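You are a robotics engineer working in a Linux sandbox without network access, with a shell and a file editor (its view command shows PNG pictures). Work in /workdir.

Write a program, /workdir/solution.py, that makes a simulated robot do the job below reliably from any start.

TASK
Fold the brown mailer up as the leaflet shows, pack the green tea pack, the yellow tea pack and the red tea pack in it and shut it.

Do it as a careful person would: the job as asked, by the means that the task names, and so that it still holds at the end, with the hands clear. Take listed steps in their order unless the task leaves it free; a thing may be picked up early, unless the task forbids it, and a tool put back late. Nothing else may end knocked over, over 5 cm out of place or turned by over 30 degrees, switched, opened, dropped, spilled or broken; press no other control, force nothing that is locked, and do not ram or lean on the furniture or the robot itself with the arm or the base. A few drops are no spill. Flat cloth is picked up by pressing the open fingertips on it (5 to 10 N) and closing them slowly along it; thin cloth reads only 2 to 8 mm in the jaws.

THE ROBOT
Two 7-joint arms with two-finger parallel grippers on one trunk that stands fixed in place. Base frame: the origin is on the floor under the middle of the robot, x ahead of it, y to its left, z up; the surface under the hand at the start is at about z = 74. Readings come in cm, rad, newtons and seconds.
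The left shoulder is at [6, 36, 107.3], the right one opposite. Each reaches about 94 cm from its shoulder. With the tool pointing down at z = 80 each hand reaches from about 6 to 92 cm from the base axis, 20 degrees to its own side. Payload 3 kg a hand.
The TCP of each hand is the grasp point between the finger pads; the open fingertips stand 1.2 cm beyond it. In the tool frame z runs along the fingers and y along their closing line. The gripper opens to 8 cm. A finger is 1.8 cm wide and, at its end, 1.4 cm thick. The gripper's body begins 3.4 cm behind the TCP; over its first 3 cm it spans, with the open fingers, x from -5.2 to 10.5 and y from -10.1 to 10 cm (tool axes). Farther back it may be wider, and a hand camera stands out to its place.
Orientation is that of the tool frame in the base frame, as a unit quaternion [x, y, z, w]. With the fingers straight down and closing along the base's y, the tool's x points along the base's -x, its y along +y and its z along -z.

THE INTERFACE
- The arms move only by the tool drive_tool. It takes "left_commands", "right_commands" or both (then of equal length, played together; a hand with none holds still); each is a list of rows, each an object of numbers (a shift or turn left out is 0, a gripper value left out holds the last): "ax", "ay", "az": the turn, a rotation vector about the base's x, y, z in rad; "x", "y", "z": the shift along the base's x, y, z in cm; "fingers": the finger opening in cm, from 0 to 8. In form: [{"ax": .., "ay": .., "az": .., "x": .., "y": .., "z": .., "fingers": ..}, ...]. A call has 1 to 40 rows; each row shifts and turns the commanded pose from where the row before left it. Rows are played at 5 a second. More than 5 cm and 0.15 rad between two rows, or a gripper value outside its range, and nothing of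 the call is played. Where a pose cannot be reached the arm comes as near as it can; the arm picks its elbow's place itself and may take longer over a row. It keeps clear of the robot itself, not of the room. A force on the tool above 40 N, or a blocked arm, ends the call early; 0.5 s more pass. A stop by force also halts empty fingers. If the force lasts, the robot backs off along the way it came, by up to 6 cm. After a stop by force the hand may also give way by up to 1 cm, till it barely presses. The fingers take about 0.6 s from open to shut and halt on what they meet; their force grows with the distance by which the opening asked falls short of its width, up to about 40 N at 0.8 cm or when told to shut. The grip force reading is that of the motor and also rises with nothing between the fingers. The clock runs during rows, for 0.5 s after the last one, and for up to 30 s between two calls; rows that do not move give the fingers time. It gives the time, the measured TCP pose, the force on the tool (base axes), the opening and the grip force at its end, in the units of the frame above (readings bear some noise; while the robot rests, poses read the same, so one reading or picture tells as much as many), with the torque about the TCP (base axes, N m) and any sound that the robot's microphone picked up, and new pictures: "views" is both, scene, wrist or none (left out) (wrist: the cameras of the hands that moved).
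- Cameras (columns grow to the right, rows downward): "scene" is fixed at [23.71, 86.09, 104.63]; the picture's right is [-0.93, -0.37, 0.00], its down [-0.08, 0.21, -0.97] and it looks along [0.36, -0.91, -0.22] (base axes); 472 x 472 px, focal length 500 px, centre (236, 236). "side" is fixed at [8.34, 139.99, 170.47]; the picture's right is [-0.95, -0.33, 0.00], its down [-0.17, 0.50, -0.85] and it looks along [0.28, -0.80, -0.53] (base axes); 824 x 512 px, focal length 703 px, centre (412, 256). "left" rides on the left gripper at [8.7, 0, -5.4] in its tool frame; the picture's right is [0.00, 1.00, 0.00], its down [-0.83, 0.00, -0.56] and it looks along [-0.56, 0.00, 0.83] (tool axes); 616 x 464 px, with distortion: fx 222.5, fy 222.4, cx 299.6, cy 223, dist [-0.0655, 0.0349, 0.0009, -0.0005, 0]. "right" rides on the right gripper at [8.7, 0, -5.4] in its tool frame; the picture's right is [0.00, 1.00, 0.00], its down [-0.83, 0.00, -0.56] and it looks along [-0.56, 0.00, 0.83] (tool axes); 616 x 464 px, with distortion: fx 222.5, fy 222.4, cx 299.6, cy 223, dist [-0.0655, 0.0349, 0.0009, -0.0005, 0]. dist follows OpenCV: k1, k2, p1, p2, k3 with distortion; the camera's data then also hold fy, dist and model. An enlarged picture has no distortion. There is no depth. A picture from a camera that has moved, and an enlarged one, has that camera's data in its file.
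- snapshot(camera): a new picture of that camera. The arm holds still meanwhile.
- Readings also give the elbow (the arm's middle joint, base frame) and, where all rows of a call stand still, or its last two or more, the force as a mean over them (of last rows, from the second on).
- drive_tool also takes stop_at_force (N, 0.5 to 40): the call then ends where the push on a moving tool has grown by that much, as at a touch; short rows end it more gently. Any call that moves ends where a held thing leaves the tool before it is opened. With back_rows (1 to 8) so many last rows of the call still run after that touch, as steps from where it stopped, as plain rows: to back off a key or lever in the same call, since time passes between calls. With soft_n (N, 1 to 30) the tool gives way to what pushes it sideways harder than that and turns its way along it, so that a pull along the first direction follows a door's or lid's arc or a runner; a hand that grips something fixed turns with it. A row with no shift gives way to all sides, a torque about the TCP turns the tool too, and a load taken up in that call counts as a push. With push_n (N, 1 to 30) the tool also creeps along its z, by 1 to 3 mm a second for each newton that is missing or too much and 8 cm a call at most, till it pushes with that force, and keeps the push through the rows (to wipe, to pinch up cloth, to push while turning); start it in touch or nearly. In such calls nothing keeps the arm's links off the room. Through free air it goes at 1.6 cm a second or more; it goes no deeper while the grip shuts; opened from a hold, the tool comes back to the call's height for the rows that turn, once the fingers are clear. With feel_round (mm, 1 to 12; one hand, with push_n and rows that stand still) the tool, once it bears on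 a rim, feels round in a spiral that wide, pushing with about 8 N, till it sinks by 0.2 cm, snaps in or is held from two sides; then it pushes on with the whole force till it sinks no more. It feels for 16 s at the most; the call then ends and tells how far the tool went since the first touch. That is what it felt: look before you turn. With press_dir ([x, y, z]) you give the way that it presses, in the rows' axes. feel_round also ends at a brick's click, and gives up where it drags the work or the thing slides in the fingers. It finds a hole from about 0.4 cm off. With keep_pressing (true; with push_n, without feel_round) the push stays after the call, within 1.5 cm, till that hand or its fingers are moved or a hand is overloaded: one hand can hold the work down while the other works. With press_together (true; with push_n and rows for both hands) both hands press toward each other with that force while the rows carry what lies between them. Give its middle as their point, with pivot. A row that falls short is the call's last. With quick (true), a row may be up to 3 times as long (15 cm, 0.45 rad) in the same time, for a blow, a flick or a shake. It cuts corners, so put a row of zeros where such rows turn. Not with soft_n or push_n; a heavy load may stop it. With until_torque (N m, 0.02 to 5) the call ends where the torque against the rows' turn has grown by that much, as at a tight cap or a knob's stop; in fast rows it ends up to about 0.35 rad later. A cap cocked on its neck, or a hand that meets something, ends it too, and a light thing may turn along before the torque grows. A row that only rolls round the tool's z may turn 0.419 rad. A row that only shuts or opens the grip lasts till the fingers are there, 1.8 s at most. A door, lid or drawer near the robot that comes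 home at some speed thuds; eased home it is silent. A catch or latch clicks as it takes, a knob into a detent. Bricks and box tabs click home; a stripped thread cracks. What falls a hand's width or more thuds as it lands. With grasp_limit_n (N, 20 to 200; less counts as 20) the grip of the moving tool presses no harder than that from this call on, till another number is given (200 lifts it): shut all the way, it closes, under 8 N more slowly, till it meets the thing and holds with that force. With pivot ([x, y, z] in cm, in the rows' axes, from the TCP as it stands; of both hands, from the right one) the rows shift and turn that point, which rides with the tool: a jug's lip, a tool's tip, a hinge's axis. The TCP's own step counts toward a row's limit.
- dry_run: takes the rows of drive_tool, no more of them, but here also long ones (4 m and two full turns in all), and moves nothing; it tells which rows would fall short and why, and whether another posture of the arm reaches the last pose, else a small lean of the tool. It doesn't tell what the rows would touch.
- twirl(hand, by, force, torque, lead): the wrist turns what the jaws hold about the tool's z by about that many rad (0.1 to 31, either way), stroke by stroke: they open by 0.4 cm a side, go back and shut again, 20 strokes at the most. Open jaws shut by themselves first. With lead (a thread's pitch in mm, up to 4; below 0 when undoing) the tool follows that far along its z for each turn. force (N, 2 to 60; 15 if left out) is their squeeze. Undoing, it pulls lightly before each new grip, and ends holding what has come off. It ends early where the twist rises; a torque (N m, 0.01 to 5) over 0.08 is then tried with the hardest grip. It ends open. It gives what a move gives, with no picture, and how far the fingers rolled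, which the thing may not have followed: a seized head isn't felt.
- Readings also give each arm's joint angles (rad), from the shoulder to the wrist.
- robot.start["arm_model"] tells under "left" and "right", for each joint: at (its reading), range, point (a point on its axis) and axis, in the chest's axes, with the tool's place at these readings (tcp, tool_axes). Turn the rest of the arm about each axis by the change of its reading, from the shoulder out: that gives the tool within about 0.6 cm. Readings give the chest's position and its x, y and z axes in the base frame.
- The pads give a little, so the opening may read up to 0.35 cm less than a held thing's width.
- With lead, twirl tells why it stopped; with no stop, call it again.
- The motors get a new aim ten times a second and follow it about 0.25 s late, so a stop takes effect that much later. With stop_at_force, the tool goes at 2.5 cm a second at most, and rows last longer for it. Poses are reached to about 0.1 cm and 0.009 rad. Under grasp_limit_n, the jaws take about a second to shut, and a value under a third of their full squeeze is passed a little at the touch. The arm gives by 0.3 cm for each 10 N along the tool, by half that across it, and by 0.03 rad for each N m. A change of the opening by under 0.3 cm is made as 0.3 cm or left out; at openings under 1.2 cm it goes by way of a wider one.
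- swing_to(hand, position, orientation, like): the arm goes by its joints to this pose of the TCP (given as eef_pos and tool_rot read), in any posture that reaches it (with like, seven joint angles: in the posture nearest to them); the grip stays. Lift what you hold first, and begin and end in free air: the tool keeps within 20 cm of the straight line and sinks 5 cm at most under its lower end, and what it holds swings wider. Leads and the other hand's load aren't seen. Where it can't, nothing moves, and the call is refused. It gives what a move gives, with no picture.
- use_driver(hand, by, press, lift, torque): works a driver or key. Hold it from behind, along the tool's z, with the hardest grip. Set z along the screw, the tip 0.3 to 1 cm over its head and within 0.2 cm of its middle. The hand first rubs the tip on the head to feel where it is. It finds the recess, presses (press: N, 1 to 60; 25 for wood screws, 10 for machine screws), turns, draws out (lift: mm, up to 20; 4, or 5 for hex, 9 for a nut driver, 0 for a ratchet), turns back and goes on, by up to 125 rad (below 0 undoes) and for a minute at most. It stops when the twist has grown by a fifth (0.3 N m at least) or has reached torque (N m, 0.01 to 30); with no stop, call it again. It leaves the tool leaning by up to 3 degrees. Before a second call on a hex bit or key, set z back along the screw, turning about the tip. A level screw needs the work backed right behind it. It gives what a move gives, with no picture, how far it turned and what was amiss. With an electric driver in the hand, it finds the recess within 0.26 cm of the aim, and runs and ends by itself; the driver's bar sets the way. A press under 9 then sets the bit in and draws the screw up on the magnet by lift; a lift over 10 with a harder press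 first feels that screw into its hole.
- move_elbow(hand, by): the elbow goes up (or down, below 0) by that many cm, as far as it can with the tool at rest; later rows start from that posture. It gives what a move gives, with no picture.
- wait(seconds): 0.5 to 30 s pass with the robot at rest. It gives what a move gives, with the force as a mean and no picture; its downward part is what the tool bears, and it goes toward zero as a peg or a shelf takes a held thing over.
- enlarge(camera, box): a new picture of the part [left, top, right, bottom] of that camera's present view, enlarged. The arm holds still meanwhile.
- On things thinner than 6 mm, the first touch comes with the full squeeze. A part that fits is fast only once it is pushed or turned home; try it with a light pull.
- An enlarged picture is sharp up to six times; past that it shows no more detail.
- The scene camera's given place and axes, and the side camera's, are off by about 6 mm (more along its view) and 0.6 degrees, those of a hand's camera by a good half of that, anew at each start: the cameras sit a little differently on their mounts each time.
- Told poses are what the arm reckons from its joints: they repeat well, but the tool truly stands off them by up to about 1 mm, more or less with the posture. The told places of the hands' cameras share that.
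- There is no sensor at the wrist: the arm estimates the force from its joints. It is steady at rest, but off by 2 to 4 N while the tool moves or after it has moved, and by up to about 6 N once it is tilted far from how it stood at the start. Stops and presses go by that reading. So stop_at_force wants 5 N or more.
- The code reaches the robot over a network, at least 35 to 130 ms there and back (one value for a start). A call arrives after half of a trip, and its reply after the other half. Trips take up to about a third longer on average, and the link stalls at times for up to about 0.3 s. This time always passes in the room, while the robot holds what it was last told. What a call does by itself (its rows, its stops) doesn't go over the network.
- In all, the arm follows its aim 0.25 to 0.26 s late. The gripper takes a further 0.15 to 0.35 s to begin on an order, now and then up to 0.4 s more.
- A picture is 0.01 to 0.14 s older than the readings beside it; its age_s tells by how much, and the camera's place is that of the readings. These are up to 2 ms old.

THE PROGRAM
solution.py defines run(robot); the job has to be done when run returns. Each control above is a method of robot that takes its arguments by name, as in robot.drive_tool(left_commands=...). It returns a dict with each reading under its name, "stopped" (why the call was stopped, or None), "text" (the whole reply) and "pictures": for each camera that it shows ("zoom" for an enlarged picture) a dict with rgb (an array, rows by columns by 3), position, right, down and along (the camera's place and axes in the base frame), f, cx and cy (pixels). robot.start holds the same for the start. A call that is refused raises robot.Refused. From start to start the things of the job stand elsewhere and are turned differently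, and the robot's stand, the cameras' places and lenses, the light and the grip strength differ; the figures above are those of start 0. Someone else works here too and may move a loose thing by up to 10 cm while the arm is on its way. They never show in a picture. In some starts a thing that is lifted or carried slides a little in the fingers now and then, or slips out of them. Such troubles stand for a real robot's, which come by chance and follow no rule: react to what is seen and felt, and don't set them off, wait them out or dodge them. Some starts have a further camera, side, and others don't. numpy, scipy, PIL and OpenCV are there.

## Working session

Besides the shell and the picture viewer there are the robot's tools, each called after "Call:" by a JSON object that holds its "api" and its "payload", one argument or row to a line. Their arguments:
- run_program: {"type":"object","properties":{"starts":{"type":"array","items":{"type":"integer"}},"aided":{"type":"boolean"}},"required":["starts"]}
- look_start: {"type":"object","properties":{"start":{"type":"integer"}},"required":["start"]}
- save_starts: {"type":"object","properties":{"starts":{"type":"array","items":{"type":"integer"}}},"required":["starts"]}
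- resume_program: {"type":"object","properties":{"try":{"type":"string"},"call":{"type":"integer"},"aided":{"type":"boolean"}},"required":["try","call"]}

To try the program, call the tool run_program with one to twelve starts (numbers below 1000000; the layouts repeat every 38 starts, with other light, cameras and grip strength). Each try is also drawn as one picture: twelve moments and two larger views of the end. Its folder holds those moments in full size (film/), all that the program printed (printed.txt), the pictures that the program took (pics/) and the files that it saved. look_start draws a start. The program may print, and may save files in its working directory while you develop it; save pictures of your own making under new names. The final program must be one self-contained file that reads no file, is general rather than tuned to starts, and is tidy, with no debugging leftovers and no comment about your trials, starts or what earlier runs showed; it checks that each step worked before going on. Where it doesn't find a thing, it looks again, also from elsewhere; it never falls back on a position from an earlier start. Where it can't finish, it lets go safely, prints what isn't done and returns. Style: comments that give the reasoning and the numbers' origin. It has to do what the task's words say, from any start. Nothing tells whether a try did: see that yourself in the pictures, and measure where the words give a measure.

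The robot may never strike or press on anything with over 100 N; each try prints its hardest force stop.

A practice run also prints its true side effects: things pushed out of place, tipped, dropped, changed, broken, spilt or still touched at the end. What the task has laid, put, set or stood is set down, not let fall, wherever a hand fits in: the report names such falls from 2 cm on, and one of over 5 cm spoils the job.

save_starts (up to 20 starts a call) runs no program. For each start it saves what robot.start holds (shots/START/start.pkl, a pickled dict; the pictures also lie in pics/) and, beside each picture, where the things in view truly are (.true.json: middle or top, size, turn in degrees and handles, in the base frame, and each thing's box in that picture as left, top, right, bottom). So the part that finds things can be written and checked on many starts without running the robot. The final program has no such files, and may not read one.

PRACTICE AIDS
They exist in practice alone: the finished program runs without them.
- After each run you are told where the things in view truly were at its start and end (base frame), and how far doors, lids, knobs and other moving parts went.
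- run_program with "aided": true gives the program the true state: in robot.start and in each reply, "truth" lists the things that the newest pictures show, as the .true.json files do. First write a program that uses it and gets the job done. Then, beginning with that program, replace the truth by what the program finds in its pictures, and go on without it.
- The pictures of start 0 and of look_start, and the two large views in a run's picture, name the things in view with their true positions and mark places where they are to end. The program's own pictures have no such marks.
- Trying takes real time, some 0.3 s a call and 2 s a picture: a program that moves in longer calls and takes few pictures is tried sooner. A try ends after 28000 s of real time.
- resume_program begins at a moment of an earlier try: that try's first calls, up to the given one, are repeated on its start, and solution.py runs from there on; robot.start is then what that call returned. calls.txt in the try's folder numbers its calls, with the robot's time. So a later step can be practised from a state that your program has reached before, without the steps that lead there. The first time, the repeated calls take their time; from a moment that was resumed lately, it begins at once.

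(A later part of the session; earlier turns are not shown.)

```bash
cd /workdir && cat p1.py p2.py
```

```text
"""Fold the mailer from its flat blank, pack the three tea packs in it and shut it.

The hand cameras find everything by laying a jointed model of the mailer on the
outline of its colour. The work then goes: packs out of the way, blank slid to where
both arms reach it, ears, front and back wall, side walls with their tabs, packs,
wings, tuck and lid. A crease keeps about 58 % of the angle it was held at, so
whatever has to stand by itself is overbent first.

Lengths are in cm, angles in degrees and forces in N.
"""
from collections import Counter
from contextlib import suppress
from functools import partial
from itertools import product

import cv2
import numpy as np
from scipy.ndimage import map_coordinates
from scipy.optimize import brentq, least_squares
from scipy.spatial.transform import Rotation as Rot

HANDS = ('left', 'right')
TABLE = 74.0
EX, EY, EZ = np.eye(3)

# The gripper. Where the robot's description has no figure, it is read off the pictures.
TIP = np.array([0, 0, 1.2])     # middle of the fingertips in the tool frame
FINGER = 1.35                   # thickness of a fingertip
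PALM = 4.6                      # from the fingertips to the gripper's body
NEAREST, REACH = 35, 77         # level distances from the shoulder that suit the fingers straight down

# The mailer, measured on top views of the blank. Its frame has the origin under the
# middle of the floor, X along the long side and Y toward the lid.
HALF = 0.15                     # half the card's thickness
SIDE_X, WALL_Y = 9.83, 5.91     # creases round the floor
EAR_X, EAR_LENGTH = 9.48, 5.47  # the ears' creases, and from there to their ends
SIDE_LENGTH = 12.07             # outer wall, top strip and inner wall lying flat
WING_X = 8.72                   # the wings' creases
LID_LENGTH, TUCK_LENGTH = 11.44, 5.16
LID_HINGE = np.array([0, WALL_Y, 5.94])             # with the back wall upright
BLANK_MIDDLE, BLANK_RADIUS = (0, 4.9, 0), 24.4      # the circle round the flat blank

PACKS = ('green', 'yellow', 'red')
PACK_SIZE = (4.0, 7.6, 3.0)


class Trouble(Exception):
    """A step did not work out; the text says how."""


# ---------------------------------------------------------------- geometry

def vec(*v):
    return np.array(v, float)


def unit(v):
    return np.asarray(v, float) / np.linalg.norm(v)


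def sind(a):
    return np.sin(np.radians(a))


def cosd(a):
    return np.cos(np.radians(a))


def wrap(a):
    return (a + 180) % 360 - 180


def turn(axis, angle):
    return Rot.from_rotvec(unit(axis) * np.radians(angle))


def steps(a, b, size):
    return np.linspace(a, b, 1 + max(1, int(np.ceil(abs(b - a) / size))))


def path(*stops, size=3):
    """Tuples on the straight legs between these, without the first."""
    stops = np.array(stops, float)
    return [a + (b - a) * t for a, b in zip(stops, stops[1:])
            for t in steps(0, 1, size / max(1e-3, abs(b - a).max()))[1:]]


def to_segment(p, a, b):
    """Distance, seen from above, of a point from the segment a-b."""
    p, d = np.subtract(p[:2], a[:2]), np.subtract(b[:2], a[:2])
    return np.linalg.norm(p - d * np.clip(p @ d / max(d @ d, 1e-9), 0, 1))


def tool(camera, lean=0, toward=None):
    """Fingers down with the hand's camera on this side; then the wrist leans that way, or toward."""
    x = unit(camera)
    upright = Rot.from_matrix(np.c_[x, np.cross(x, EZ), -EZ])
    return turn(np.cross(EZ, camera if toward is None else toward), lean) * upright


def hand_at(side):
    """The hand that works on the mailer's right (+1) or left (-1) side."""
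    return 'right' if side > 0 else 'left'


def other(hand):
    return 'right' if hand == 'left' else 'left'


class Frame:
    def __init__(self, origin, rotation):
        self.p, self.R = np.asarray(origin, float), rotation

    @staticmethod
    def flat(x, y, yaw):
        return Frame((x, y, TABLE), turn(EZ, yaw))

    @property
    def yaw(self):
        x = self.R.apply(EX)
        return np.degrees(np.arctan2(x[1], x[0]))

    def __call__(self, points):
        return self.p + self.R.apply(points)

    def local(self, points):
        return self.R.inv().apply(points - self.p)

    def about(self, point, axis, angle):
        R = self.R * turn(axis, angle)
        return Frame(self(point) - R.apply(point), R)

    def at(self, point, R, tool_point=TIP, opening=None):
        """The waypoint that brings a point of the tool to a point of this frame."""
        R = self.R * R
        return self(point) - R.apply(tool_point), R, opening


ORIGIN = Frame((0, 0, 0), Rot.identity())


def wall_frame(F, sy, angle):
    """The front (-1) or back (+1) wall raised from flat."""
    return F.about((0, sy * WALL_Y, HALF), sy * EX, angle)


def mailer(angles):
    """The mailer's panels, each a frame and the corners of a convex slab in it.

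    A crease that is not in angles lies flat.
    """
    panels = []

    def add(F, outline, sx=1, sy=1):
        panels.append((F, vec(*[(sx * x, sy * y, z) for x, y in outline for z in (0, 2 * HALF)])))

    def both(half):
        return half + [(-x, y) for x, y in half]

    def fold(F, crease, side, x):
        return F.about((side * x, 0, HALF), -side * EY, angles.get(crease, 0))

    walls = {sy: wall_frame(ORIGIN, sy, angles.get(('wall', sy), 0)) for sy in (-1, 1)}
    lid = walls[1].about((0, 11.7, HALF), EX, angles.get('lid', 0))
    tuck = lid.about((0, 23.14, HALF), EX, angles.get('tuck', 0))
    add(ORIGIN, both([(SIDE_X, -WALL_Y), (SIDE_X, WALL_Y)]))
    add(lid, both([(WING_X, 11.7), (WING_X, 23.14)]))
    add(tuck, both([(8.2, 23.14), (8.15, 26.5), (7.75, 27.45), (7.1, 28.05), (6, 28.3)]))
    for s in (-1, 1):
        add(walls[s], both([(EAR_X, WALL_Y), (EAR_X, 11.7)]), 1, s)
        for sy in (-1, 1):
            add(fold(walls[sy], ('ear', s, sy), s, EAR_X),
                [(EAR_X, 6.15), (14.95, 6.15), (14.95, 9.9), (12.5, 11.3), (EAR_X, 11.45)], s, sy)
        add(fold(lid, ('wing', s), s, WING_X),
            [(WING_X, 12), (10.2, 12.6), (11.2, 13.4), (12.4, 15), (13.5, 16.8), (13.5, 20.8), (WING_X, 22.5)], s)
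        F = ORIGIN
        for name, x0, y0, x1, y1 in (('outer', SIDE_X, 6, 15.63, 6), ('top', 15.63, 5.55, 16.31, 5.55),
                                     ('inner', 16.31, 5.55, 21.95, 5.3)):
            F = fold(F, (name, s), s, x0)
            add(F, [(x0, -y0), (x0, y0), (x1, -y1), (x1, y1)], s)
    return panels


def block(size):
    """A pack as a model of one slab; its sizes take the place of the angles."""
    return [(ORIGIN, vec(*product((-0.5, 0.5), (-0.5, 0.5), (0, 1))) * [size[k] for k in 'xyz'])]


# ---------------------------------------------------------------- moving

def home(hand):
    """Where a hand waits and turns its wrist: clear of the other, its camera on the whole table."""
    side = 1 if hand == 'left' else -1
    return vec(49, 31 * side, TABLE + 33), tool(vec(-cosd(30), side * sind(30), 0), -12), 8


# Joint angles of either arm at home, worked out from the arm's model: the elbow straight up,
# 19 cm outward and 19 cm inward.
ELBOW_UP = (0.06, -0.23, 0.08, 2.29, -0.06, 1.27, -0.36)
ELBOW_OUT = (-1.6, 0.74, 1.97, 2.24, -0.66, 1.52, 0.17)
ELBOW_IN = (-1.21, -0.7, 1.17, 2.26, 0.51, 1.41, -0.86)


def raised(waypoint, by):
    return (waypoint[0] + by * EZ, *waypoint[1:])


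def nearest(way, p):
    return int(np.argmin([np.linalg.norm(waypoint[0] - p) for waypoint in way]))


class Arms:
    """Both arms, driven by waypoints (place, rotation, opening); None keeps what is there."""

    def __init__(self, robot):
        self.robot, self.reading = robot, robot.start
        chest, axes = vec(*robot.start['chest position']), vec(*robot.start['chest axes'])
        model = robot.start['arm_model']
        self.shoulder = {h: chest + vec(*model[h]['point'][0]) @ axes for h in HANDS}
        self.wrist_range = {h: np.degrees(model[h]['range'][6]) for h in HANDS}
        self.aim = {h: self.pose(h) for h in HANDS}
        self.clicks = 0

    def call(self, name, **arguments):
        try:
            reply = getattr(self.robot, name)(**arguments)
        except self.robot.Refused as refusal:
            raise Trouble(f'{name} was refused: {refusal}')
        if 'left_eef_pos' in reply:
            self.reading = reply
            self.clicks += sum(line.count('click') for line in reply['text'].split('\n') if line.startswith('heard'))
        return reply

    def pose(self, hand):
        return vec(*self.reading[hand + '_eef_pos']), Rot.from_quat(self.reading[hand + '_tool_rot'])

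    def opening(self, hand):
        return self.reading[hand + '_opening']

    def reach(self, hand, p):
        return np.linalg.norm(np.subtract(p[:2], self.shoulder[hand][:2]))

    def wait(self, seconds):
        self.call('wait', seconds=seconds)

    def rows(self, ways, step, swing):
        """The rows that take the hands through their waypoints in step, and where they end."""
        rows, now = {h: [] for h in ways}, {h: self.aim[h] for h in ways}
        for i in range(max(map(len, ways.values()))):
            legs = {}
            for h, way in ways.items():
                p, R, opening = (*way[min(i, len(way) - 1)], None)[:3]
                p, R = now[h][0] if p is None else p, now[h][1] if R is None else R
                legs[h] = (p - now[h][0], (R * now[h][1].inv()).as_rotvec(), opening)
                now[h] = (p, R)
            n = max(1, *(int(np.ceil(max(np.linalg.norm(d) / step, np.linalg.norm(r) / swing) - 1e-6))
                         for d, r, _ in legs.values()))
            for h, (d, r, opening) in legs.items():
                row = dict(zip(('x', 'y', 'z', 'ax', 'ay', 'az'), map(float, np.r_[d, r] / n)))
                if opening is not None:
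                    row['fingers'] = float(opening)
                rows[h] += [row] * n
        return rows, now

    def go(self, ways, step=3.0, swing=0.13, rest=1, feel=False, **options):
        """Drive {hand: waypoint or list of them} at step cm and swing rad a row.

        A stop is trouble, unless the move is meant to feel for something: then it gives False.
        """
        ways = {h: w if isinstance(w, list) else [w] for h, w in ways.items()}
        rows, end = self.rows(ways, step, swing)
        rows = {h + '_commands': r + [{'x': 0.0}] * rest for h, r in rows.items()}
        for i in range(0, len(next(iter(rows.values()))), 40):
            reply = self.call('drive_tool', **{k: r[i:i + 40] for k, r in rows.items()}, **options)
            why = reply['stopped'] or ('out of reach' in reply['text'] and 'a pose was out of reach')
            if why:
                # After a stop the robot counts on from the measured poses of both hands.
                self.aim = {h: self.pose(h) for h in HANDS}
                if 'left the tool' in why and all(self.opening(h) > 2.5 for h in ways):
                    # Card that has touched both open jaws counts as held; losing it does no harm.
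                    return self.go({h: w[nearest(w, self.aim[h][0]):] for h, w in ways.items()},
                                   step, swing, rest, feel, **options)
                if feel and reply['stopped']:
                    return False
                raise Trouble(why)
        self.aim.update(end)
        for h in ways:      # a wrist at its stop falls short without a word
            if (self.pose(h)[1] * end[h][1].inv()).magnitude() > 0.12:
                raise Trouble(f'the {h} wrist cannot turn as it should')
        return True

    def resync(self, hand):
        """In free air, count on from where the hand is: under a heavy load the robot lets its aim creep."""
        if np.linalg.norm(self.pose(hand)[0] - self.aim[hand][0]) > 0.25:
            self.aim[hand] = self.pose(hand)[0], self.aim[hand][1]

    def grip(self, hand, opening):
        # Only ever with the arm still: jaws that close on yielding card in a move read as a lost load.
        rows = [{'fingers': float(opening)}] * 5
        if self.call('drive_tool', **{hand + '_commands': rows})['stopped']:
            self.aim = {h: self.pose(h) for h in HANDS}
            raise Trouble(self.reading['stopped'])

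    def holds_card(self, hand):
        return 0.12 < self.opening(hand) < 0.9      # empty jaws read 0, one ply of card 0.26

    def pinch(self, hand, what):
        self.grip(hand, 0)
        if not self.holds_card(hand):
            raise Trouble(f'the {hand} hand has not got the {what}')

    def lift(self, hands, height):
        ways = {h: (vec(*self.aim[h][0][:2], TABLE + height), None)
                for h in hands if self.aim[h][0][2] < TABLE + height - 0.1}
        if ways:
            self.go(ways)

    def winding(self, hand, p, R):
        """How the tool gets from its aim to this pose with the last joint staying in its range.

        Gives the tilt, the twist about the fingers and that joint's angle in the end. The joint
        has to make up for the shoulder's turn too, and counts the other way in the left arm.
        """
        p0, R0 = self.aim[hand]
        z0, z1 = R0.apply(EZ), R.apply(EZ)
        axis = np.cross(z0, z1)
        tilt = Rot.from_rotvec(axis / max(np.linalg.norm(axis), 1e-9) * np.arctan2(np.linalg.norm(axis), z0 @ z1))
        twist = np.degrees(((tilt * R0).inv() * R).as_rotvec()[2])
        sense = 1 if hand == 'left' else -1
        joint = np.degrees(self.reading[hand + '_joint angles'][6]) \
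            - sense * (twist + self.bearing(hand, p) - self.bearing(hand, p0))
        turns = np.round((joint - self.wrist_range[hand].mean()) / 360)
        return tilt, twist + sense * 360 * turns, joint - 360 * turns

    def bearing(self, hand, p):
        d = p - self.shoulder[hand]
        return np.degrees(np.arctan2(d[1], d[0]))

    def wrist_room(self, hand, way):
        """How far the last joint stays from its stops along these waypoints."""
        joint = np.unwrap([self.winding(hand, *w[:2])[2] for w in way], period=360)
        low, high = self.wrist_range[hand]
        return min(joint.min() - low, high - joint.max())

    def flight(self, hand, waypoint):
        """Waypoints of a straight move through free air, the wrist turning the way it can."""
        p, R, opening = waypoint
        p0, R0 = self.aim[hand]
        tilt, twist, _ = self.winding(hand, p, R)
        return [(p0 + (p - p0) * t, Rot.from_rotvec(tilt.as_rotvec() * t) * R0 * turn(EZ, twist * t), opening)
                for t in steps(0, 1, 1 / 6)[1:]]

    def reachable(self, ways):
        """The robot's own verdict on going from home through these waypoints, both hands at once."""
        rows, _ = self.rows({h: self.flight(h, (home(h)[0], way[0][1], None)) + [raised(way[0], 8)] + way
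                             for h, way in ways.items()}, 100, 3)
        return 'fall short' not in self.call('dry_run', **{h + '_commands': r for h, r in rows.items()})['text']

    def fly(self, ways):
        self.go({h: self.flight(h, w) for h, w in ways.items()}, step=4.8, swing=0.148, rest=2)
        for h in ways:
            self.resync(h)

    def settle(self, hand, posture=ELBOW_UP):
        """At home, put the arm into a known posture; the elbow wanders as the rows add up."""
        if abs(np.subtract(self.reading[hand + '_joint angles'], posture)).max() > 0.12:
            p, R, _ = home(hand)
            self.call('swing_to', hand=hand, position=p.tolist(), orientation=R.as_quat().tolist(), like=list(posture))
            self.aim[hand] = p, R
```

```bash
cd /workdir && cat p3.py p4.py
```

```text
# ---------------------------------------------------------------- seeing

class Camera:
    """What is learnt about a hand camera: the bare table's tone, and how it sits off its told place."""

    def __init__(self):
        self.table_tone = None
        self.mount = np.zeros(6)


class View:
    """One picture of a hand camera, freed of its distortion."""

    def __init__(self, picture, camera, hand_frame, opening):
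        self.camera = camera
        self.p = vec(*picture['position'])
        self.axes = np.c_[picture['right'], picture['down'], picture['along']]
        self.f = vec(picture['f'], picture['fy'])
        self.c = vec(picture['cx'], picture['cy']) - 0.5    # counted from the first pixel's middle
        lens = vec((self.f[0], 0, self.c[0]), (0, self.f[1], self.c[1]), (0, 0, 1)), vec(*picture['dist'])
        rgb = cv2.GaussianBlur(cv2.undistort(picture['rgb'], *lens).astype('f4'), (0, 0), 0.8)
        # Ratios of the channels tell the colour whatever the light; the 4 tames the grain in the dark.
        r, g, b = np.moveaxis(np.log(rgb + 4), 2, 0)
        self.tone = np.dstack([r - b, r - g, g])
        self.masks = {}
        # The picture's lower part shows the gripper itself, here as boxes a little too large.
        own = [vec(*product((-6, 2.4), (-11, 11), (-3.5, -8)))]
        own += [vec(*[(x * wide, s * (opening / 2 + y), z) for x in (-1, 1)
                      for wide, back, z in ((1.2, 1.8, 1.5), (1.6, 3.3, -3.4)) for y in (-0.3, back)])
                for s in (-1, 1)]
        self.free = cv2.erode(cv2.undistort(np.ones(r.shape, 'u1'), *lens), np.ones((5, 5)), borderValue=0)
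        self.free[self.render(hand_frame, [(ORIGIN, corners) for corners in own]) > 0] = 0

    def inside(self, points, mount=None):
        """Points of the base frame in the camera's own."""
        mount = self.camera.mount if mount is None else mount
        return ((points - self.p) @ self.axes - mount[:3]) @ Rot.from_rotvec(mount[3:]).as_matrix()

    def project(self, points, mount=None):
        q = self.inside(points, mount)
        return q[..., :2] / np.maximum(q[..., 2:], 0.5) * self.f + self.c

    def sample(self, image, pixels, unseen=0.0):
        """The image at these pixels; unseen where they are off the picture or on the gripper."""
        u, v = np.moveaxis(np.rint(pixels).astype(int), -1, 0)
        seen = (u >= 0) & (u < image.shape[1]) & (v >= 0) & (v < image.shape[0])
        u, v = u * seen, v * seen
        return np.where(seen & (self.free[v, u] > 0), image[v, u], unseen)

    def learn_table_tone(self):
        """Most of the middle of the table is bare, and nothing on it is both as bright and as grey."""
        pixels = self.project(ground(np.arange(52, 76), np.arange(-50, 51))).reshape(-1, 2)
        tone = np.stack([self.sample(self.tone[..., i], pixels, np.nan) for i in range(3)], 1)
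        tone = tone[tone[:, 2] > np.nanpercentile(tone[:, 2], 80) - 0.3]
        self.camera.table_tone = np.median(tone[tone[:, 0] < np.percentile(tone[:, 0], 25) + 0.1], 0)

    def mask(self, colour):
        """1 where the picture has this colour, with soft edges.

        Against the table, log(red/blue) and log(red/green) are 0.30 and 0.14 on the card (up to
        twice that inside the box), 1.2 and 0.16 on yellow, 0.8 and 0.8 on red, -0.25 and -0.55
        on green. The limits lie about half way, so that edges stay where they are.
        """
        if colour not in self.masks:
            a, b, light = np.moveaxis(self.tone - self.camera.table_tone, 2, 0)
            found = {'table': (a > -0.1) & (a < 0.16) & (abs(b) < 0.08) & (abs(light + 0.1) < 0.45),
                     'brown': (a > 0.16) & (a < 0.8) & (b > 0.05) & (b > 0.25 * a) & (b < 0.4),
                     'yellow': (a > 0.6) & (b < 0.25 * a),
                     'red': (b > 0.38) & (b > 0.65 * a),
                     'green': (b < -0.25) & (b < 1.2 * a)}[colour]
            found = cv2.medianBlur(found.astype('u1'), 3) * self.free
            if colour in PACKS:     # one convex patch, with the print on it filled in
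                joined = cv2.morphologyEx(found, cv2.MORPH_CLOSE, np.ones((5, 5)))
                patches = cv2.findContours(joined, cv2.RETR_EXTERNAL, cv2.CHAIN_APPROX_SIMPLE)[0]
                found = np.zeros_like(found)
                for patch in sorted(patches, key=cv2.contourArea)[-1:]:
                    if cv2.contourArea(patch) > 30:
                        cv2.fillConvexPoly(found, cv2.convexHull(patch), 1)
            self.masks[colour] = cv2.GaussianBlur(found.astype('f4'), (0, 0), 0.8)
        return self.masks[colour]

    def hull(self, F, panel):
        """A slab's corners that bound its picture, in order, and their pixels; cut off 1 cm from the lens."""
        G, corners = panel
        depth = self.inside(F(G(corners)))[:, 2] - 1
        i, j = np.nonzero((depth > 0)[:, None] & (depth <= 0))
        cut = corners[i] + (corners[j] - corners[i]) * (depth[i] / (depth[i] - depth[j]))[:, None]
        corners = np.r_[corners[depth > 0], cut]
        if not len(corners):
            return corners, corners[:, :2]
        pixels = self.project(F(G(corners)))
        order = cv2.convexHull(pixels.astype('f4'), returnPoints=False)[:, 0]
        return corners[order], pixels[order]

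    def render(self, F, panels):
        image = np.zeros(self.tone.shape[:2], 'u1')
        for panel in panels:
            pixels = self.hull(F, panel)[1]
            if len(pixels):
                cv2.fillConvexPoly(image, np.rint(pixels * 16).astype('i4'), 1, shift=4)
        return image

    def edges(self, F, panels, colour, reach):
        """Points on the model's outline, and where within reach of each the colour really ends.

        Gives for those that found an edge: their panel, their place in it, the edge's pixel and
        the outward normal in cm a pixel; then the number of points that were in sight.
        """
        index, points, normals = [], [], []
        for k, panel in enumerate(panels):
            corners, pixels = self.hull(F, panel)
            for a, b, d in zip(corners, np.roll(corners, -1, 0), np.roll(pixels, -1, 0) - pixels):
                if np.linalg.norm(d) > 3:
                    for t in steps(0, 1, 0.4 / np.linalg.norm(b - a))[1:-1]:
                        index.append(k)
                        points.append(a + (b - a) * t)
                        normals.append(unit((d[1], -d[0])))
        index, points, normals = np.array(index, int), np.reshape(points, (-1, 3)), np.reshape(normals, (-1, 2))
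        placed = place(F, panels, index, points)
        pixels, scale = self.project(placed), self.f[0] / self.inside(placed)[:, 2:]
        # Not on the outline are edges with more of the model beyond them, and the slits between panels.
        model = self.render(F, panels)
        keep = np.all([self.sample(model, pixels + normals * np.maximum(d * scale, 2), 1) == 0
                       for d in (0.2, 0.5, 0.8)] + [self.sample(self.free, pixels - 4 * normals) > 0], 0)
        index, points, pixels, normals, scale = (x[keep] for x in (index, points, pixels, normals, scale))
        offsets = np.linspace(-reach, reach, 41)
        line = pixels[:, None] + offsets[:, None] * (normals * scale)[:, None]
        level = map_coordinates(self.mask(colour), [line[..., 1], line[..., 0]], order=1, mode='nearest') - 0.5
        ends = (level[:, :-1] > 0) & (level[:, 1:] <= 0)
        rows, k = np.arange(len(index)), np.where(ends, abs(offsets[:-1]), np.inf).argmin(1)
        share = level[rows, k] / np.maximum(level[rows, k] - level[rows, k + 1], 1e-6)
        edge = line[rows, k] + share[:, None] * (line[rows, k + 1] - line[rows, k])
        return (*(x[ends[rows, k]] for x in (index, points, edge, normals / scale)), len(index))


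def ground(xs, ys, height=0):
    """A grid of points on the table."""
    return np.stack(np.broadcast_arrays(vec(*xs)[:, None], vec(*ys), TABLE + height), -1)


def place(F, panels, index, points):
    """Points given in the frames of their panels, in the base frame."""
    R, p = vec(*[G.R.as_matrix() for G, _ in panels]), vec(*[G.p for G, _ in panels])
    return (np.einsum('nij,nj->ni', R[index], points) + p[index]) @ F.R.as_matrix().T + F.p


def candidates(views, panels, colour, xs, ys, yaws):
    """Poses on a grid at which most of the model falls on its colour: the best of some turns, best first."""
    points = np.vstack([G(share * V + (1 - share) * V.mean(0))[::2] for G, V in panels for share in (0.85, 0.4)])
    grid = ground(xs, ys).reshape(-1, 1, 3)

    def cover(yaw):
        seen = [v.sample(v.mask(colour), v.project(grid + turn(EZ, yaw).apply(points)), np.nan) for v in views]
        return np.nan_to_num(np.fmax.reduce(seen), nan=0.7).mean(1)

    score = vec(*map(cover, yaws))
    best = score.max(1)
    peaks = [i for i in np.argsort(-best) if best[i] >= max(best[i - 1], best[(i + 1) % len(best)])]
    return [Frame.flat(*grid[score[i].argmax(), 0, :2], yaws[i]) for i in peaks[:5]]


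def fit(views, model, angles, colour, F, loose=(), cameras=()):
    """Slide and turn a model on the table till its outline lies on the colour's edges.

    The loose angles and the mounts of the cameras are fitted along. Gives the frame, the
    angles and the share of the outline that was found within 0.25 cm.
    """
    first = np.r_[F.p[:2], F.yaw, [angles.get(k, 0) for k in loose], [m for c in cameras for m in c.mount]]
    # What keeps values in place that the pictures say little about: an edge point is good to
    # 0.1 cm, a mount to 0.3 cm and 0.006 rad by the robot's description.
    spread = np.r_[3, 3, 10, [10] * len(loose), ([0.3] * 3 + [0.006] * 3) * len(cameras)]
    expected = np.r_[first[:3 + len(loose)], np.zeros(6 * len(cameras))]
    rigid = model(angles)

    def unpack(x):
        bent = {**angles, **dict(zip(loose, x[3:]))}
        mounts = dict(zip(cameras, x[3 + len(loose):].reshape(-1, 6)))
        return Frame.flat(*x[:3]), bent, model(bent) if loose else rigid, mounts

    def misses(x, edges):
        G, _, panels, mounts = unpack(x)
        return np.concatenate([((v.project(place(G, panels, index, points), mounts.get(v.camera)) - edge) * normals).sum(1)
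                               for v, (index, points, edge, normals, _) in zip(views, edges)])

    x = first
    for reach in (2.0, 1.2, 0.6, 0.5):
        F, _, panels, _ = unpack(x)
        edges = [v.edges(F, panels, colour, reach) for v in views]
        x = least_squares(lambda x: np.r_[misses(x, edges), 0.1 * (x - expected) / spread], x,
                          loss='cauchy', f_scale=reach / 4, x_scale=spread, max_nfev=12).x
        F, angles_now, _, mounts = unpack(x)
        for camera, mount in mounts.items():
            camera.mount = mount
    return F, angles_now, (abs(misses(x, edges)) < 0.25).sum() / max(20, sum(e[-1] for e in edges))


class Job(Arms):
    """The arms together with what their cameras have found out."""

    def __init__(self, robot):
        super().__init__(robot)
        self.cameras = {h: Camera() for h in HANDS}
        self.F = None           # the mailer's frame
        self.angles = {}        # its creases
        self.packs = {}         # colour: (frame, sizes)
        self.table = None       # near edge, leaflet's foot, right edge, left edge
        self.packed = []        # the colours that are in the mailer
        self.load = None        # the hand that carries a pack, and the way it has come
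        self.views = []         # the newest pictures of the whole mailer
        self.tried = Counter()  # how often each way of taking hold has been chosen

    def view(self, hand):
        picture = self.call('snapshot', camera=hand)['pictures'][hand]
        view = View(picture, self.cameras[hand], Frame(*self.pose(hand)), self.opening(hand))
        if view.camera.table_tone is None:
            view.learn_table_tone()
        return view

    def ceiling(self):
        """The TCP's height at which the fingers pass over the mailer as it stands."""
        return 4 + max(6, *(G(V)[:, 2].max() for G, V in mailer(self.angles)))

    def park(self, hands=HANDS):
        hands = [h for h in hands if np.linalg.norm(self.aim[h][0] - home(h)[0]) > 0.5
                 or (self.aim[h][1] * home(h)[1].inv()).magnitude() > 0.05]
        if hands:
            self.lift(hands, self.ceiling())
            # Hands that are near each other part before they turn, and one that stood aside comes last.
            inner = [h for h in hands if abs(self.aim[h][0][1]) < abs(home(h)[0][1])] or hands
            self.go({h: (self.aim[h][0] + 0.6 * (home(h)[0] - self.aim[h][0]), None) for h in inner}, step=4.8)
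            self.fly({h: home(h) for h in hands})
            for h in hands:
                self.settle(h)

    def hover(self, ways):
        """Bring the hands over these waypoints; wrists that have far to turn do so at home."""
        tops = {h: raised(w, max(0, TABLE + self.ceiling() - w[0][2])) for h, w in ways.items()}
        turning = [h for h in ways if abs(self.winding(h, *tops[h][:2])[1]) > 25]
        self.lift(ways, self.ceiling())
        if turning:
            self.park(turning)
            self.fly({h: (home(h)[0], *tops[h][1:]) for h in turning})
        self.fly(tops)

    def approach(self, ways):
        """Go to waypoints by the mailer, making sure on the way that nobody has moved it."""
        self.hover(ways)
        self.confirm(ways)
        self.go(ways)
        self.confirm(ways)

    def confirm(self, hands):
        views = [self.view(h) for h in hands]
        model = [v.render(self.F, mailer(self.angles)) * v.free > 0 for v in views]
        found = sum((v.mask(c) > 0.5)[m].sum() for v, m in zip(views, model) for c in ('brown', *PACKS))
        self.share = found / max(1, sum(m.sum() for m in model))
        if self.share < 0.8:
            raise Trouble('the mailer is not where it was')

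    def locate(self, views, loose=(), cameras=()):
        """Find the mailer where it was, or else anywhere on the middle of the table."""
        tries = [fit(views, mailer, self.angles, 'brown', self.F, loose)] if self.F else []
        if not tries or tries[0][2] < 0.6:
            starts = candidates(views, mailer(self.angles), 'brown',
                                np.arange(34, 82, 2), np.arange(-30, 31, 2), np.arange(0, 360, 5))
            tries += [fit(views, mailer, self.angles, 'brown', F, loose) for F in starts]
        F, angles, self.share = max(tries, key=lambda t: t[2])
        if cameras:
            F, angles, self.share = fit(views, mailer, angles, 'brown', F, loose, cameras)
        if self.share < 0.45:
            raise Trouble('the mailer is not to be seen as it should be')
        self.F, self.angles = F, angles

    def measure(self, crease, choices):
        """Take for a crease the angle that explains the newest pictures best."""
        def wrong(angle):
            panels = mailer({**self.angles, crease: angle})
            return sum((abs(v.render(self.F, panels) - v.mask('brown')) * v.free).sum() for v in self.views)

        self.angles[crease] = min(choices, key=wrong)
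        return self.angles[crease]

    def search(self, find, views):
        """Call find with these pictures from home, and as long as it fails, with new ones from further out."""
        for forward, outward in ((14, 0), (0, 16), (14, 16)):
            with suppress(Trouble):
                return find(views)
            self.fly({h: (p + (forward, outward * np.sign(p[1]), 0), R, 8) for h in HANDS for p, R, _ in [home(h)]})
            views = [self.view(h) for h in HANDS]
            self.fly({h: home(h) for h in HANDS})
        return find(views)

    def look(self, sprung=(), cameras=()):
        """Take the hands home and find the mailer from there, with the creases that have sprung back."""
        self.park()
        self.views = [self.view(h) for h in HANDS]
        for crease in sprung:
            self.measure(crease, range(0, 95, 5))
        self.search(lambda views: self.locate(views, sprung, cameras), self.views)

    def face(self):
        """New pictures of the standing mailer, whose lid the fingers hide from home."""
        self.park()
        outward = {'left': vec(-sind(25), cosd(25), 0), 'right': vec(-sind(25), -cosd(25), 0)}
        self.fly({h: (vec(54, 0, TABLE + 33) + 27 * d, tool(d, 25), 8) for h, d in outward.items()})
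        self.views = [self.view(h) for h in HANDS]
        self.fly({h: home(h) for h in HANDS})

    def survey(self):
        """Find the mailer and the table, and how the cameras really sit.

        Their told places would put the blank off by half a centimetre. That error turns with the
        hand, so pictures of the blank from three sides give it away.
        """
        self.F, cameras = None, list(self.cameras.values())
        self.look(cameras=cameras)
        views, middle = list(self.views), self.F(BLANK_MIDDLE)
        middle = vec(np.clip(middle[0], 48, 60), np.clip(middle[1], -8, 8), TABLE)
        for bearing, height in ((100, 24), (55, 30)):
            outward = {'left': vec(cosd(bearing), sind(bearing), 0), 'right': vec(cosd(bearing), -sind(bearing), 0)}
            self.fly({h: (middle + 19 * d + height * EZ, tool(d), 8) for h, d in outward.items()})
            views += [self.view(h) for h in HANDS]
        self.locate(views, cameras=cameras)
        if self.share < 0.75:
            raise Trouble('the pictures of the blank do not agree')
        self.find_table()

    def find_table(self):
        xs, ys = np.arange(22, 112), np.arange(-80, 81)
        grid = ground(xs, ys)
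        bare, brown = (np.max([v.sample(v.mask(c), v.project(grid)) for v in self.views], 0) > 0.5
                       for c in ('table', 'brown'))
        near = np.argmax(bare[:, abs(ys) < 50].mean(1) > 0.3)
        across = bare[near + 3:near + 45].mean(0) > 0.3
        right, left = (s * min(abs(ys[(s * ys > 45) & ~across]), default=80) for s in (-1, 1))
        # The leaflet's paper looks like the table, but its lowest drawings are brown. They are seen
        # about 3 cm behind its foot.
        blank = np.max([v.sample(cv2.dilate(v.render(self.F, mailer(self.angles)), np.ones((7, 7))), v.project(grid))
                        for v in self.views], 0) > 0
        drawings = cv2.erode((brown & ~blank).astype('u1'), np.ones((3, 3)))[:, abs(ys) < 35].any(1)
        far = min(xs[drawings & (xs > xs[near] + 30)] - 4, default=None)
        if far is None:
            raise Trouble('the leaflet is not to be seen')
        self.table = (xs[near], far, right, left)

    def find_pack(self, colour, views, lying=None):
        """Fit a pack on the table, on whichever face it lies."""
        view = max(views, key=lambda v: v.mask(colour).sum())
        rows, columns = np.nonzero(view.mask(colour) > 0.5)
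        if not len(rows):
            raise Trouble(f'the {colour} pack is not to be seen')
        ray = view.axes @ np.r_[(vec(columns.mean(), rows.mean()) - view.c) / view.f, 1]
        x, y, _ = view.p + ray * (TABLE + 1.5 - view.p[2]) / ray[2]
        wide, long, high = PACK_SIZE
        tries = []
        for sizes in [lying] if lying else [dict(zip('xyz', s)) for s in (PACK_SIZE, (high, long, wide), (wide, high, long))]:
            for yaw in (0, 45, 90, 135):
                tries.append(fit([view], block, sizes, colour, Frame.flat(x, y, yaw)))
        F, sizes, self.share = max(tries, key=lambda t: t[2] + 0.1 * (t[1]['z'] == high))
        if self.share < 0.6:
            raise Trouble(f'the {colour} pack is not to be seen clearly')
        self.packs[colour] = F, sizes
        return F
```

```bash
cd /workdir && cat p5.py
```

```text
# ---------------------------------------------------------------- packs

def pack_grip(job, hand, F, sizes):
    """Jaws across a pack's narrow side, the fingertips 1.45 cm down it."""
    p = F((0, 0, sizes['z'] - 1.45 + TIP[2]))
    R = max((F.R * tool(s * EY) for s in (-1, 1)),
            key=lambda R: min(40, job.wrist_room(hand, [(p, R)])) - abs(job.winding(hand, p, R)[1]) / 10)
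    # Outside the upright reach the wrist leans toward it.
    lean = np.interp(job.reach(hand, p), (NEAREST - 8, NEAREST, REACH - 1, REACH + 10), (-16, 0, 0, 28))
    return p, turn(np.cross(p - job.shoulder[hand], EZ), lean) * R, sizes['x'] + 1.5


def take_pack(job, colour):
    """Pick a pack up from the table; gives the hand and where that took hold."""
    F, sizes = job.packs[colour]
    hand = min(HANDS, key=lambda h: job.reach(h, F.p))
    for _ in range(4):
        # Look from close above, and again if the pack was not quite where the hand was going.
        above = raised(pack_grip(job, hand, F, sizes), 6)
        job.fly({hand: raised(above, 6)})
        job.go({hand: above})
        before, F = F, job.find_pack(colour, [job.view(hand)], sizes)
        if np.linalg.norm(F.p - before.p) < 1 and abs(wrap(2 * (F.yaw - before.yaw))) < 20:
            break
    grip = pack_grip(job, hand, F, sizes)
    job.go({hand: raised(grip, 2.5)})
    job.go({hand: grip}, step=1, stop_at_force=15)
    job.grip(hand, 0)
    if abs(job.opening(hand) - sizes['x']) > 0.5:
        job.grip(hand, 8)
        raise Trouble(f'the {hand} hand has not got the {colour} pack')
    job.load = (hand, [grip[:2]])
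    return hand, grip[:2]


def carry(job, way, step=3.0):
    """Move the pack in hand, keeping its trail for a way back."""
    hand, trail = job.load
    trail += [w[:2] for w in way]
    job.go({hand: way}, step=step)
    if job.opening(hand) < 2:
        raise Trouble('the pack has slipped out of the fingers')


def lower(job, hand, waypoint):
    """Let the pack down till it stands; it may have slid in the fingers. Gives how high up that was."""
    job.go({hand: raised(waypoint, 1.5)}, step=1)
    job.go({hand: raised(waypoint, -0.3)}, step=0.15, feel=True, stop_at_force=7)
    return job.pose(hand)[0][2] - waypoint[0][2]


def release(job, hand):
    job.grip(hand, job.opening(hand) + 0.5)
    job.load = None
    job.go({hand: raised(job.aim[hand], 2.7)}, step=1)


def in_the_way(job, p):
    """Whether a pack there would be met by the blank as it slides and turns, or by the fingers later."""
    G = work_frame(job)
    X, Y, _ = G.local(p)
    swept = min(to_segment(p, a, b) for a, b in ((job.F(BLANK_MIDDLE), turning_place(job)),
                                                 (turning_place(job), G(BLANK_MIDDLE))))
    return swept < BLANK_RADIUS + 6 or (abs(X) < 36.5 and -8 < Y < 7) or (abs(X) < 18 and Y < 0) \
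        or not NEAREST < min(job.reach(h, p) for h in HANDS) < REACH - 1


def set_aside(job, colour):
    """Put a pack on the nearest free place that is out of the way and within easy reach."""
    near, _, right, left = job.table
    here = job.packs[colour][0].p
    others = [F.p for c, (F, _) in job.packs.items() if c != colour]
    places = sorted(ground(np.arange(near + 8, 80), np.arange(right + 7, left - 6)).reshape(-1, 3),
                    key=lambda p: np.linalg.norm(p - here))
    there = next((p for p in places if p[1] * here[1] > 0 and all(np.linalg.norm(p - o) > 10.5 for o in others)
                  and not any(in_the_way(job, p + 1.5 * d) for d in (EX, -EX, EY, -EY))), None)
    if there is None:
        raise Trouble(f'there is no room to put the {colour} pack aside')
    hand, grip = take_pack(job, colour)
    down = (grip[0] + there - here, grip[1])
    # As low as it can go, so that a pack that slips does not tumble.
    height = 4.5 if any(to_segment(o, here, there) < 10 for o in others) else 1.5
    carry(job, [raised(grip, height), raised(down, height)])
    lower(job, hand, down)
    release(job, hand)


def in_box(F, X, z, Y=0):
    return F.at((X, Y, z), tool(-EY))


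def put_in(job, colour):
    """Pack from the left to the right.

    The fingers and the side wall leave room for packs only up to 4.2 cm from the middle, so the
    first two are shifted left to make way for the third.
    """
    order = len(job.packed)
    hand, grip = take_pack(job, colour)
    F, side = job.F, 1 if hand == 'right' else -1
    tips = grip[0][2] - TABLE - TIP[2] + 2 * HALF      # the fingertips' height with the pack on the floor
    carry(job, [raised(grip, 4.5)])
    # Low over the table and in front of the lid's wing, then up beside the wall and over it.
    carry(job, job.flight(hand, in_box(F, 27 * side, tips + 4.2, 2.5)))
    job.confirm([other(hand)])
    X = (-4.1, 1.8, 4.25)[order]
    carry(job, [in_box(F, 17 * side, tips + 4.2), in_box(F, 15 * side, tips + 7.4), in_box(F, X, tips + 7.4)])
    high = lower(job, hand, in_box(F, X, tips))
    if high > 1.3:
        raise Trouble(f'something in the mailer is in the way of the {colour} pack')
    if order == 1:
        job.go({hand: [in_box(F, X, tips + high + 0.3), in_box(F, 0, tips + high + 0.3)]}, step=0.4)
        job.go({hand: in_box(F, 0, tips + high)}, step=0.2)
    release(job, hand)
    if order == 1:
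        job.grip(hand, 0)
        job.go({hand: [in_box(F, 3.9, 4.5), in_box(F, 3.9, 1.9)]}, step=1.5)
        job.go({hand: in_box(F, 1.95, 1.9)}, step=0.25)
        job.go({hand: in_box(F, 2.5, 1.9)})


def is_packed(job, colour):
    """Whether the pack's colour is seen inside the mailer's walls."""
    room = [(ORIGIN, vec(*product((-9, 9), (-5.8, 5.8), (0.3, 4.5))))]
    seen = [(v.mask(colour) * v.render(job.F, room)).sum() for v in job.views]
    return sum(seen) > max(30, 0.8 * sum(v.mask(colour).sum() for v in job.views))


# ---------------------------------------------------------------- the flat blank

# The left front ear stays flat till later, so that the left hand can hold the very end of the front wall.
EARS = ((1, -1), (1, 1), (-1, 1))


def work_frame(job):
    """Where both arms reach all of the mailer: its front toward the robot, turned 15 degrees so that
    the wrists pass each other, the box well on the table and the flat lid short of the leaflet."""
    near, far, _, _ = job.table
    return Frame.flat(min(max(51, near + 6.5), far - 30), 0, -105)


def turning_place(job):
    """Where the blank's middle is while it turns: little of it over the table's edge, none at the leaflet."""
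    near, far, _, _ = job.table
    return vec(min(max(55, near + 14), far - BLANK_RADIUS - 1), -1, TABLE)


class Flap:
    """Waypoints for the back of a finger at the free edge of a flap that lies flat."""

    def __init__(self, F, crease, side, length, camera=-1, opening=0):
        self.F, self.crease, self.out = F, vec(*crease, 0), side * EX
        self.length, self.camera, self.opening = length, camera * EY, opening

    def at(self, r, z, lean=-2):
        """The fingertip's outer edge r from the crease and z over the table, the wrist leaning outward."""
        edge = (self.opening / 2 + FINGER) * np.sign(tool(self.camera).apply(EY) @ -self.out)
        return self.F.at(self.crease + r * self.out + z * EZ, tool(self.camera, lean, self.out),
                         TIP + edge * EY, self.opening)

    def under(self, angle, r, lean, crease=(0, HALF)):
        """That edge against the underside of the flap as it stands at this angle."""
        return self.at(crease[0] + r * cosd(angle) + HALF * sind(angle),
                       crease[1] + r * sind(angle) - HALF * cosd(angle), lean)

    def ready(self):
        return self.at(self.length + 0.7, 1)

    def raise_edge(self, job, hand, first, height):
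        """No finger gets under flat card, but one that presses on its cut edge takes it up by friction.

        At first only the fingertip's corner bears on that 3 mm edge, and it soon slips. So a short stroke
        to the height first leaves the edge standing 0.6 cm up, where the flat of the finger meets it.
        """
        def stroke(low, high, lead, squeeze):
            way = [self.at(np.sqrt(self.length ** 2 - (z + lead) ** 2) - squeeze - 0.06 * min(z, 3), z)
                   for z in steps(low, high, 0.4)]
            job.go({hand: way[0]}, step=0.12)
            job.go({hand: way})

        clear = self.length + 0.7
        job.go({hand: self.at(clear, -0.1)}, step=0.12, rest=2)
        self.crease[2] += job.pose(hand)[0][2] - self.at(0, 0)[0][2] - 0.03    # the table as this arm feels it
        job.go({hand: [self.at(clear, 0.1), self.at(clear - 0.1, 0)]})
        # 0.25 cm inside the edge's arc presses with some 5 N; from there on the blank gives way.
        stroke(0, first, 0, 0.25)
        job.go({hand: [self.at(clear, first), self.at(clear, 0.12)]}, step=0.4)
        stroke(0.12, height, 0.5, 0.45)


def room_for(job, hand, way):
    """The least margin, in cm or the like, to the arm's reach, its wrist's stops and the leaflet."""
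    far = job.table[1]
    # The leaflet leans back, so only the fingers count in full.
    outermost = max(max(w[0][0] + 6, w[0][0] + 11 * w[1].apply(EX)[0] - 2, w[0][0] + 10 * abs(w[1].apply(EY)[0]))
                    for w in way)
    return min(min(REACH + 2 - job.reach(hand, w[0]) for w in way), job.wrist_room(hand, way) / 4 - 1,
               min(job.reach(hand, w[0]) - 30 for w in way), far + 2 - outermost)


def plan_ear(job, ears):
    """The ear to fold, with the hand for it and the other's hold on the blank, that leaves most room."""
    plans = []
    for (sx, sy), hand, camera, X, hold_camera in product(ears, HANDS, (-1, 1), (11.6, 16), (-1, 1)):
        flap = Flap(job.F, (sx * EAR_X, sy * 8.3), sx, EAR_LENGTH, camera)
        way = [flap.ready(), flap.under(158, 4.3, 10)]
        hold = job.F.at((-sx * X, 0, 0.02), tool(hold_camera * EY), TIP, 8)
        # Seen from above, each hand has to keep about 14 cm off the line of the other arm.
        apart = min(min(to_segment(w[0], job.shoulder[other(hand)], hold[0]),
                        to_segment(hold[0], job.shoulder[hand], w[0])) for w in way)
        crossed = (hold[0] - way[1][0])[1] * (1 if hand == 'left' else -1) > 6
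        room = min(room_for(job, hand, way), room_for(job, other(hand), [hold]), apart - 14, 4) - 10 * crossed
        key = (sx, sy, hand, camera)    # what has not worked once makes way for the next best
        plans.append((room - 0.1 * (camera + hold_camera) - 0.02 * X - 1.5 * job.tried[key], key, flap, way, hold))
    for _, key, flap, way, hold in sorted(plans, key=lambda plan: -plan[0])[:16]:
        if job.reachable({key[2]: way, other(key[2]): [hold]}):
            job.tried[key] += 1
            return key[:2], key[2], flap, hold
    raise Trouble('no hand can get at an ear')


def fold_ear(job, ears):
    """Bend one of these ears over to 158 degrees, from which it springs back to stand upright."""
    ear, hand, flap, hold = plan_ear(job, ears)
    holder = other(hand)
    job.approach({holder: raised(hold, 0.9), hand: flap.ready()})
    job.go({holder: hold}, step=0.1, rest=2)    # 0.3 cm into the card: some 10 N
    flap.raise_edge(job, hand, 1.9, 3.2)
    job.go({hand: [flap.under(a, np.interp(a, (45, 90), (4.8, 4.3)), np.interp(a, (45, 70), (2, 10)))
                   for a in steps(45, 158, 6)]})
    job.wait(4)
    job.go({hand: [flap.under(a, 4.3, 10) for a in steps(158, 78, 10)] + [flap.at(2.5, 8, 10)]})
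    job.angles['ear', *ear] = 90


def ear_grip(F, ear, lean=0, wall=0, back=0, opening=None, camera=-1):
    """Jaws on a standing ear whose wall is at this angle; the wrist leans toward the wall's free edge."""
    sx, sy = ear
    return wall_frame(F, sy, wall).at((sx * EAR_X, sy * (WALL_Y + 2.6), HALF + 4.1),
                                      tool(camera * EY, lean, sy * EY), (0, 0, 0.3 + back), opening)


def take_ear(job, hand, F, ear, lean=0, wall=0, camera=-1):
    job.go({hand: ear_grip(F, ear, lean, wall, camera=camera)}, step=1.5)
    job.pinch(hand, 'ear')


def leave_ear(job, hand, F, ear, lean=0, wall=0, camera=-1):
    job.grip(hand, 4)
    job.go({hand: ear_grip(F, ear, lean, wall, back=4, camera=camera)}, step=1.5)


def slide_blank(job, ears):
    """Pull the blank by a standing ear to the turning place, turn it and bring it to the work place.

    If no wrist can go all the way, it goes as far as one can.
    """
    F, G = job.F, work_frame(job)
    rest = wrap(G.yaw - F.yaw)
    plans = []
    for by in [rest] + [rest - np.sign(rest) * 360] * int(abs(rest) > 120):
        stops = [(*F(BLANK_MIDDLE)[:2], F.yaw / 3), (*G(BLANK_MIDDLE)[:2], (F.yaw + by) / 3)]
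        if abs(by) > 20:
            stops[1:1] = [(*turning_place(job)[:2], stop[2]) for stop in stops]
        frames = [F] + [Frame(vec(x, y, TABLE) - turn(EZ, 3 * a).apply(BLANK_MIDDLE), turn(EZ, 3 * a))
                        for x, y, a in path(*stops, size=1.5)]
        for ear, hand, camera in product(ears, HANDS, (-1, 1)):
            way = [ear_grip(frame, ear, camera=camera) for frame in frames]
            n = next(n for n in range(len(way), -1, -2) if n < 2 or room_for(job, hand, way[:n]) > 0)
            if n > 1:
                left = abs(wrap(frames[n - 1].yaw - G.yaw)) + 3 * np.linalg.norm(frames[n - 1].p - G.p)
                plans.append((min(room_for(job, hand, way[:n]), 6) - left - abs(by) / 100 - 8 * job.tried[ear, hand],
                              ear, hand, camera, way[:n], frames[n - 1]))
    if not plans:
        raise Trouble('no hand can slide the blank')
    _, ear, hand, camera, way, end = max(plans, key=lambda plan: plan[0])
    job.tried[ear, hand] += 1
    idle = home(other(hand))[0]
    job.go({other(hand): (idle + 22 * np.sign(idle[1]) * EY, None)}, step=4.8)     # the way may cross the middle
    job.approach({hand: ear_grip(F, ear, back=3.5, opening=5, camera=camera)})
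    take_ear(job, hand, F, ear, camera=camera)
    job.go({hand: way}, rest=2)
    job.F = end
    job.tried.clear()
    leave_ear(job, hand, end, ear, camera=camera)


def lay_out(job):
    """The next step toward the blank lying at the work place with these ears standing; False if none is left."""
    standing = [ear for ear in EARS if job.measure(('ear', *ear), range(0, 125, 5)) > 65]
    job.angles.update({('ear', *ear): 90 for ear in standing})
    job.locate(job.views)
    for colour in PACKS:
        job.search(partial(job.find_pack, colour), job.views)
    G = work_frame(job)
    placed = np.linalg.norm(job.F.p - G.p) < 2 and abs(wrap(job.F.yaw - G.yaw)) < 3
    blocking = [c for c in PACKS if in_the_way(job, job.packs[c][0].p)]
    if blocking:
        set_aside(job, max(blocking, key=lambda c: abs(job.packs[c][0].p[1])))
    elif standing and not placed:
        slide_blank(job, standing)
    elif len(standing) < len(EARS):
        fold_ear(job, [ear for ear in EARS if ear not in standing])
    else:
        return False
    return True
```

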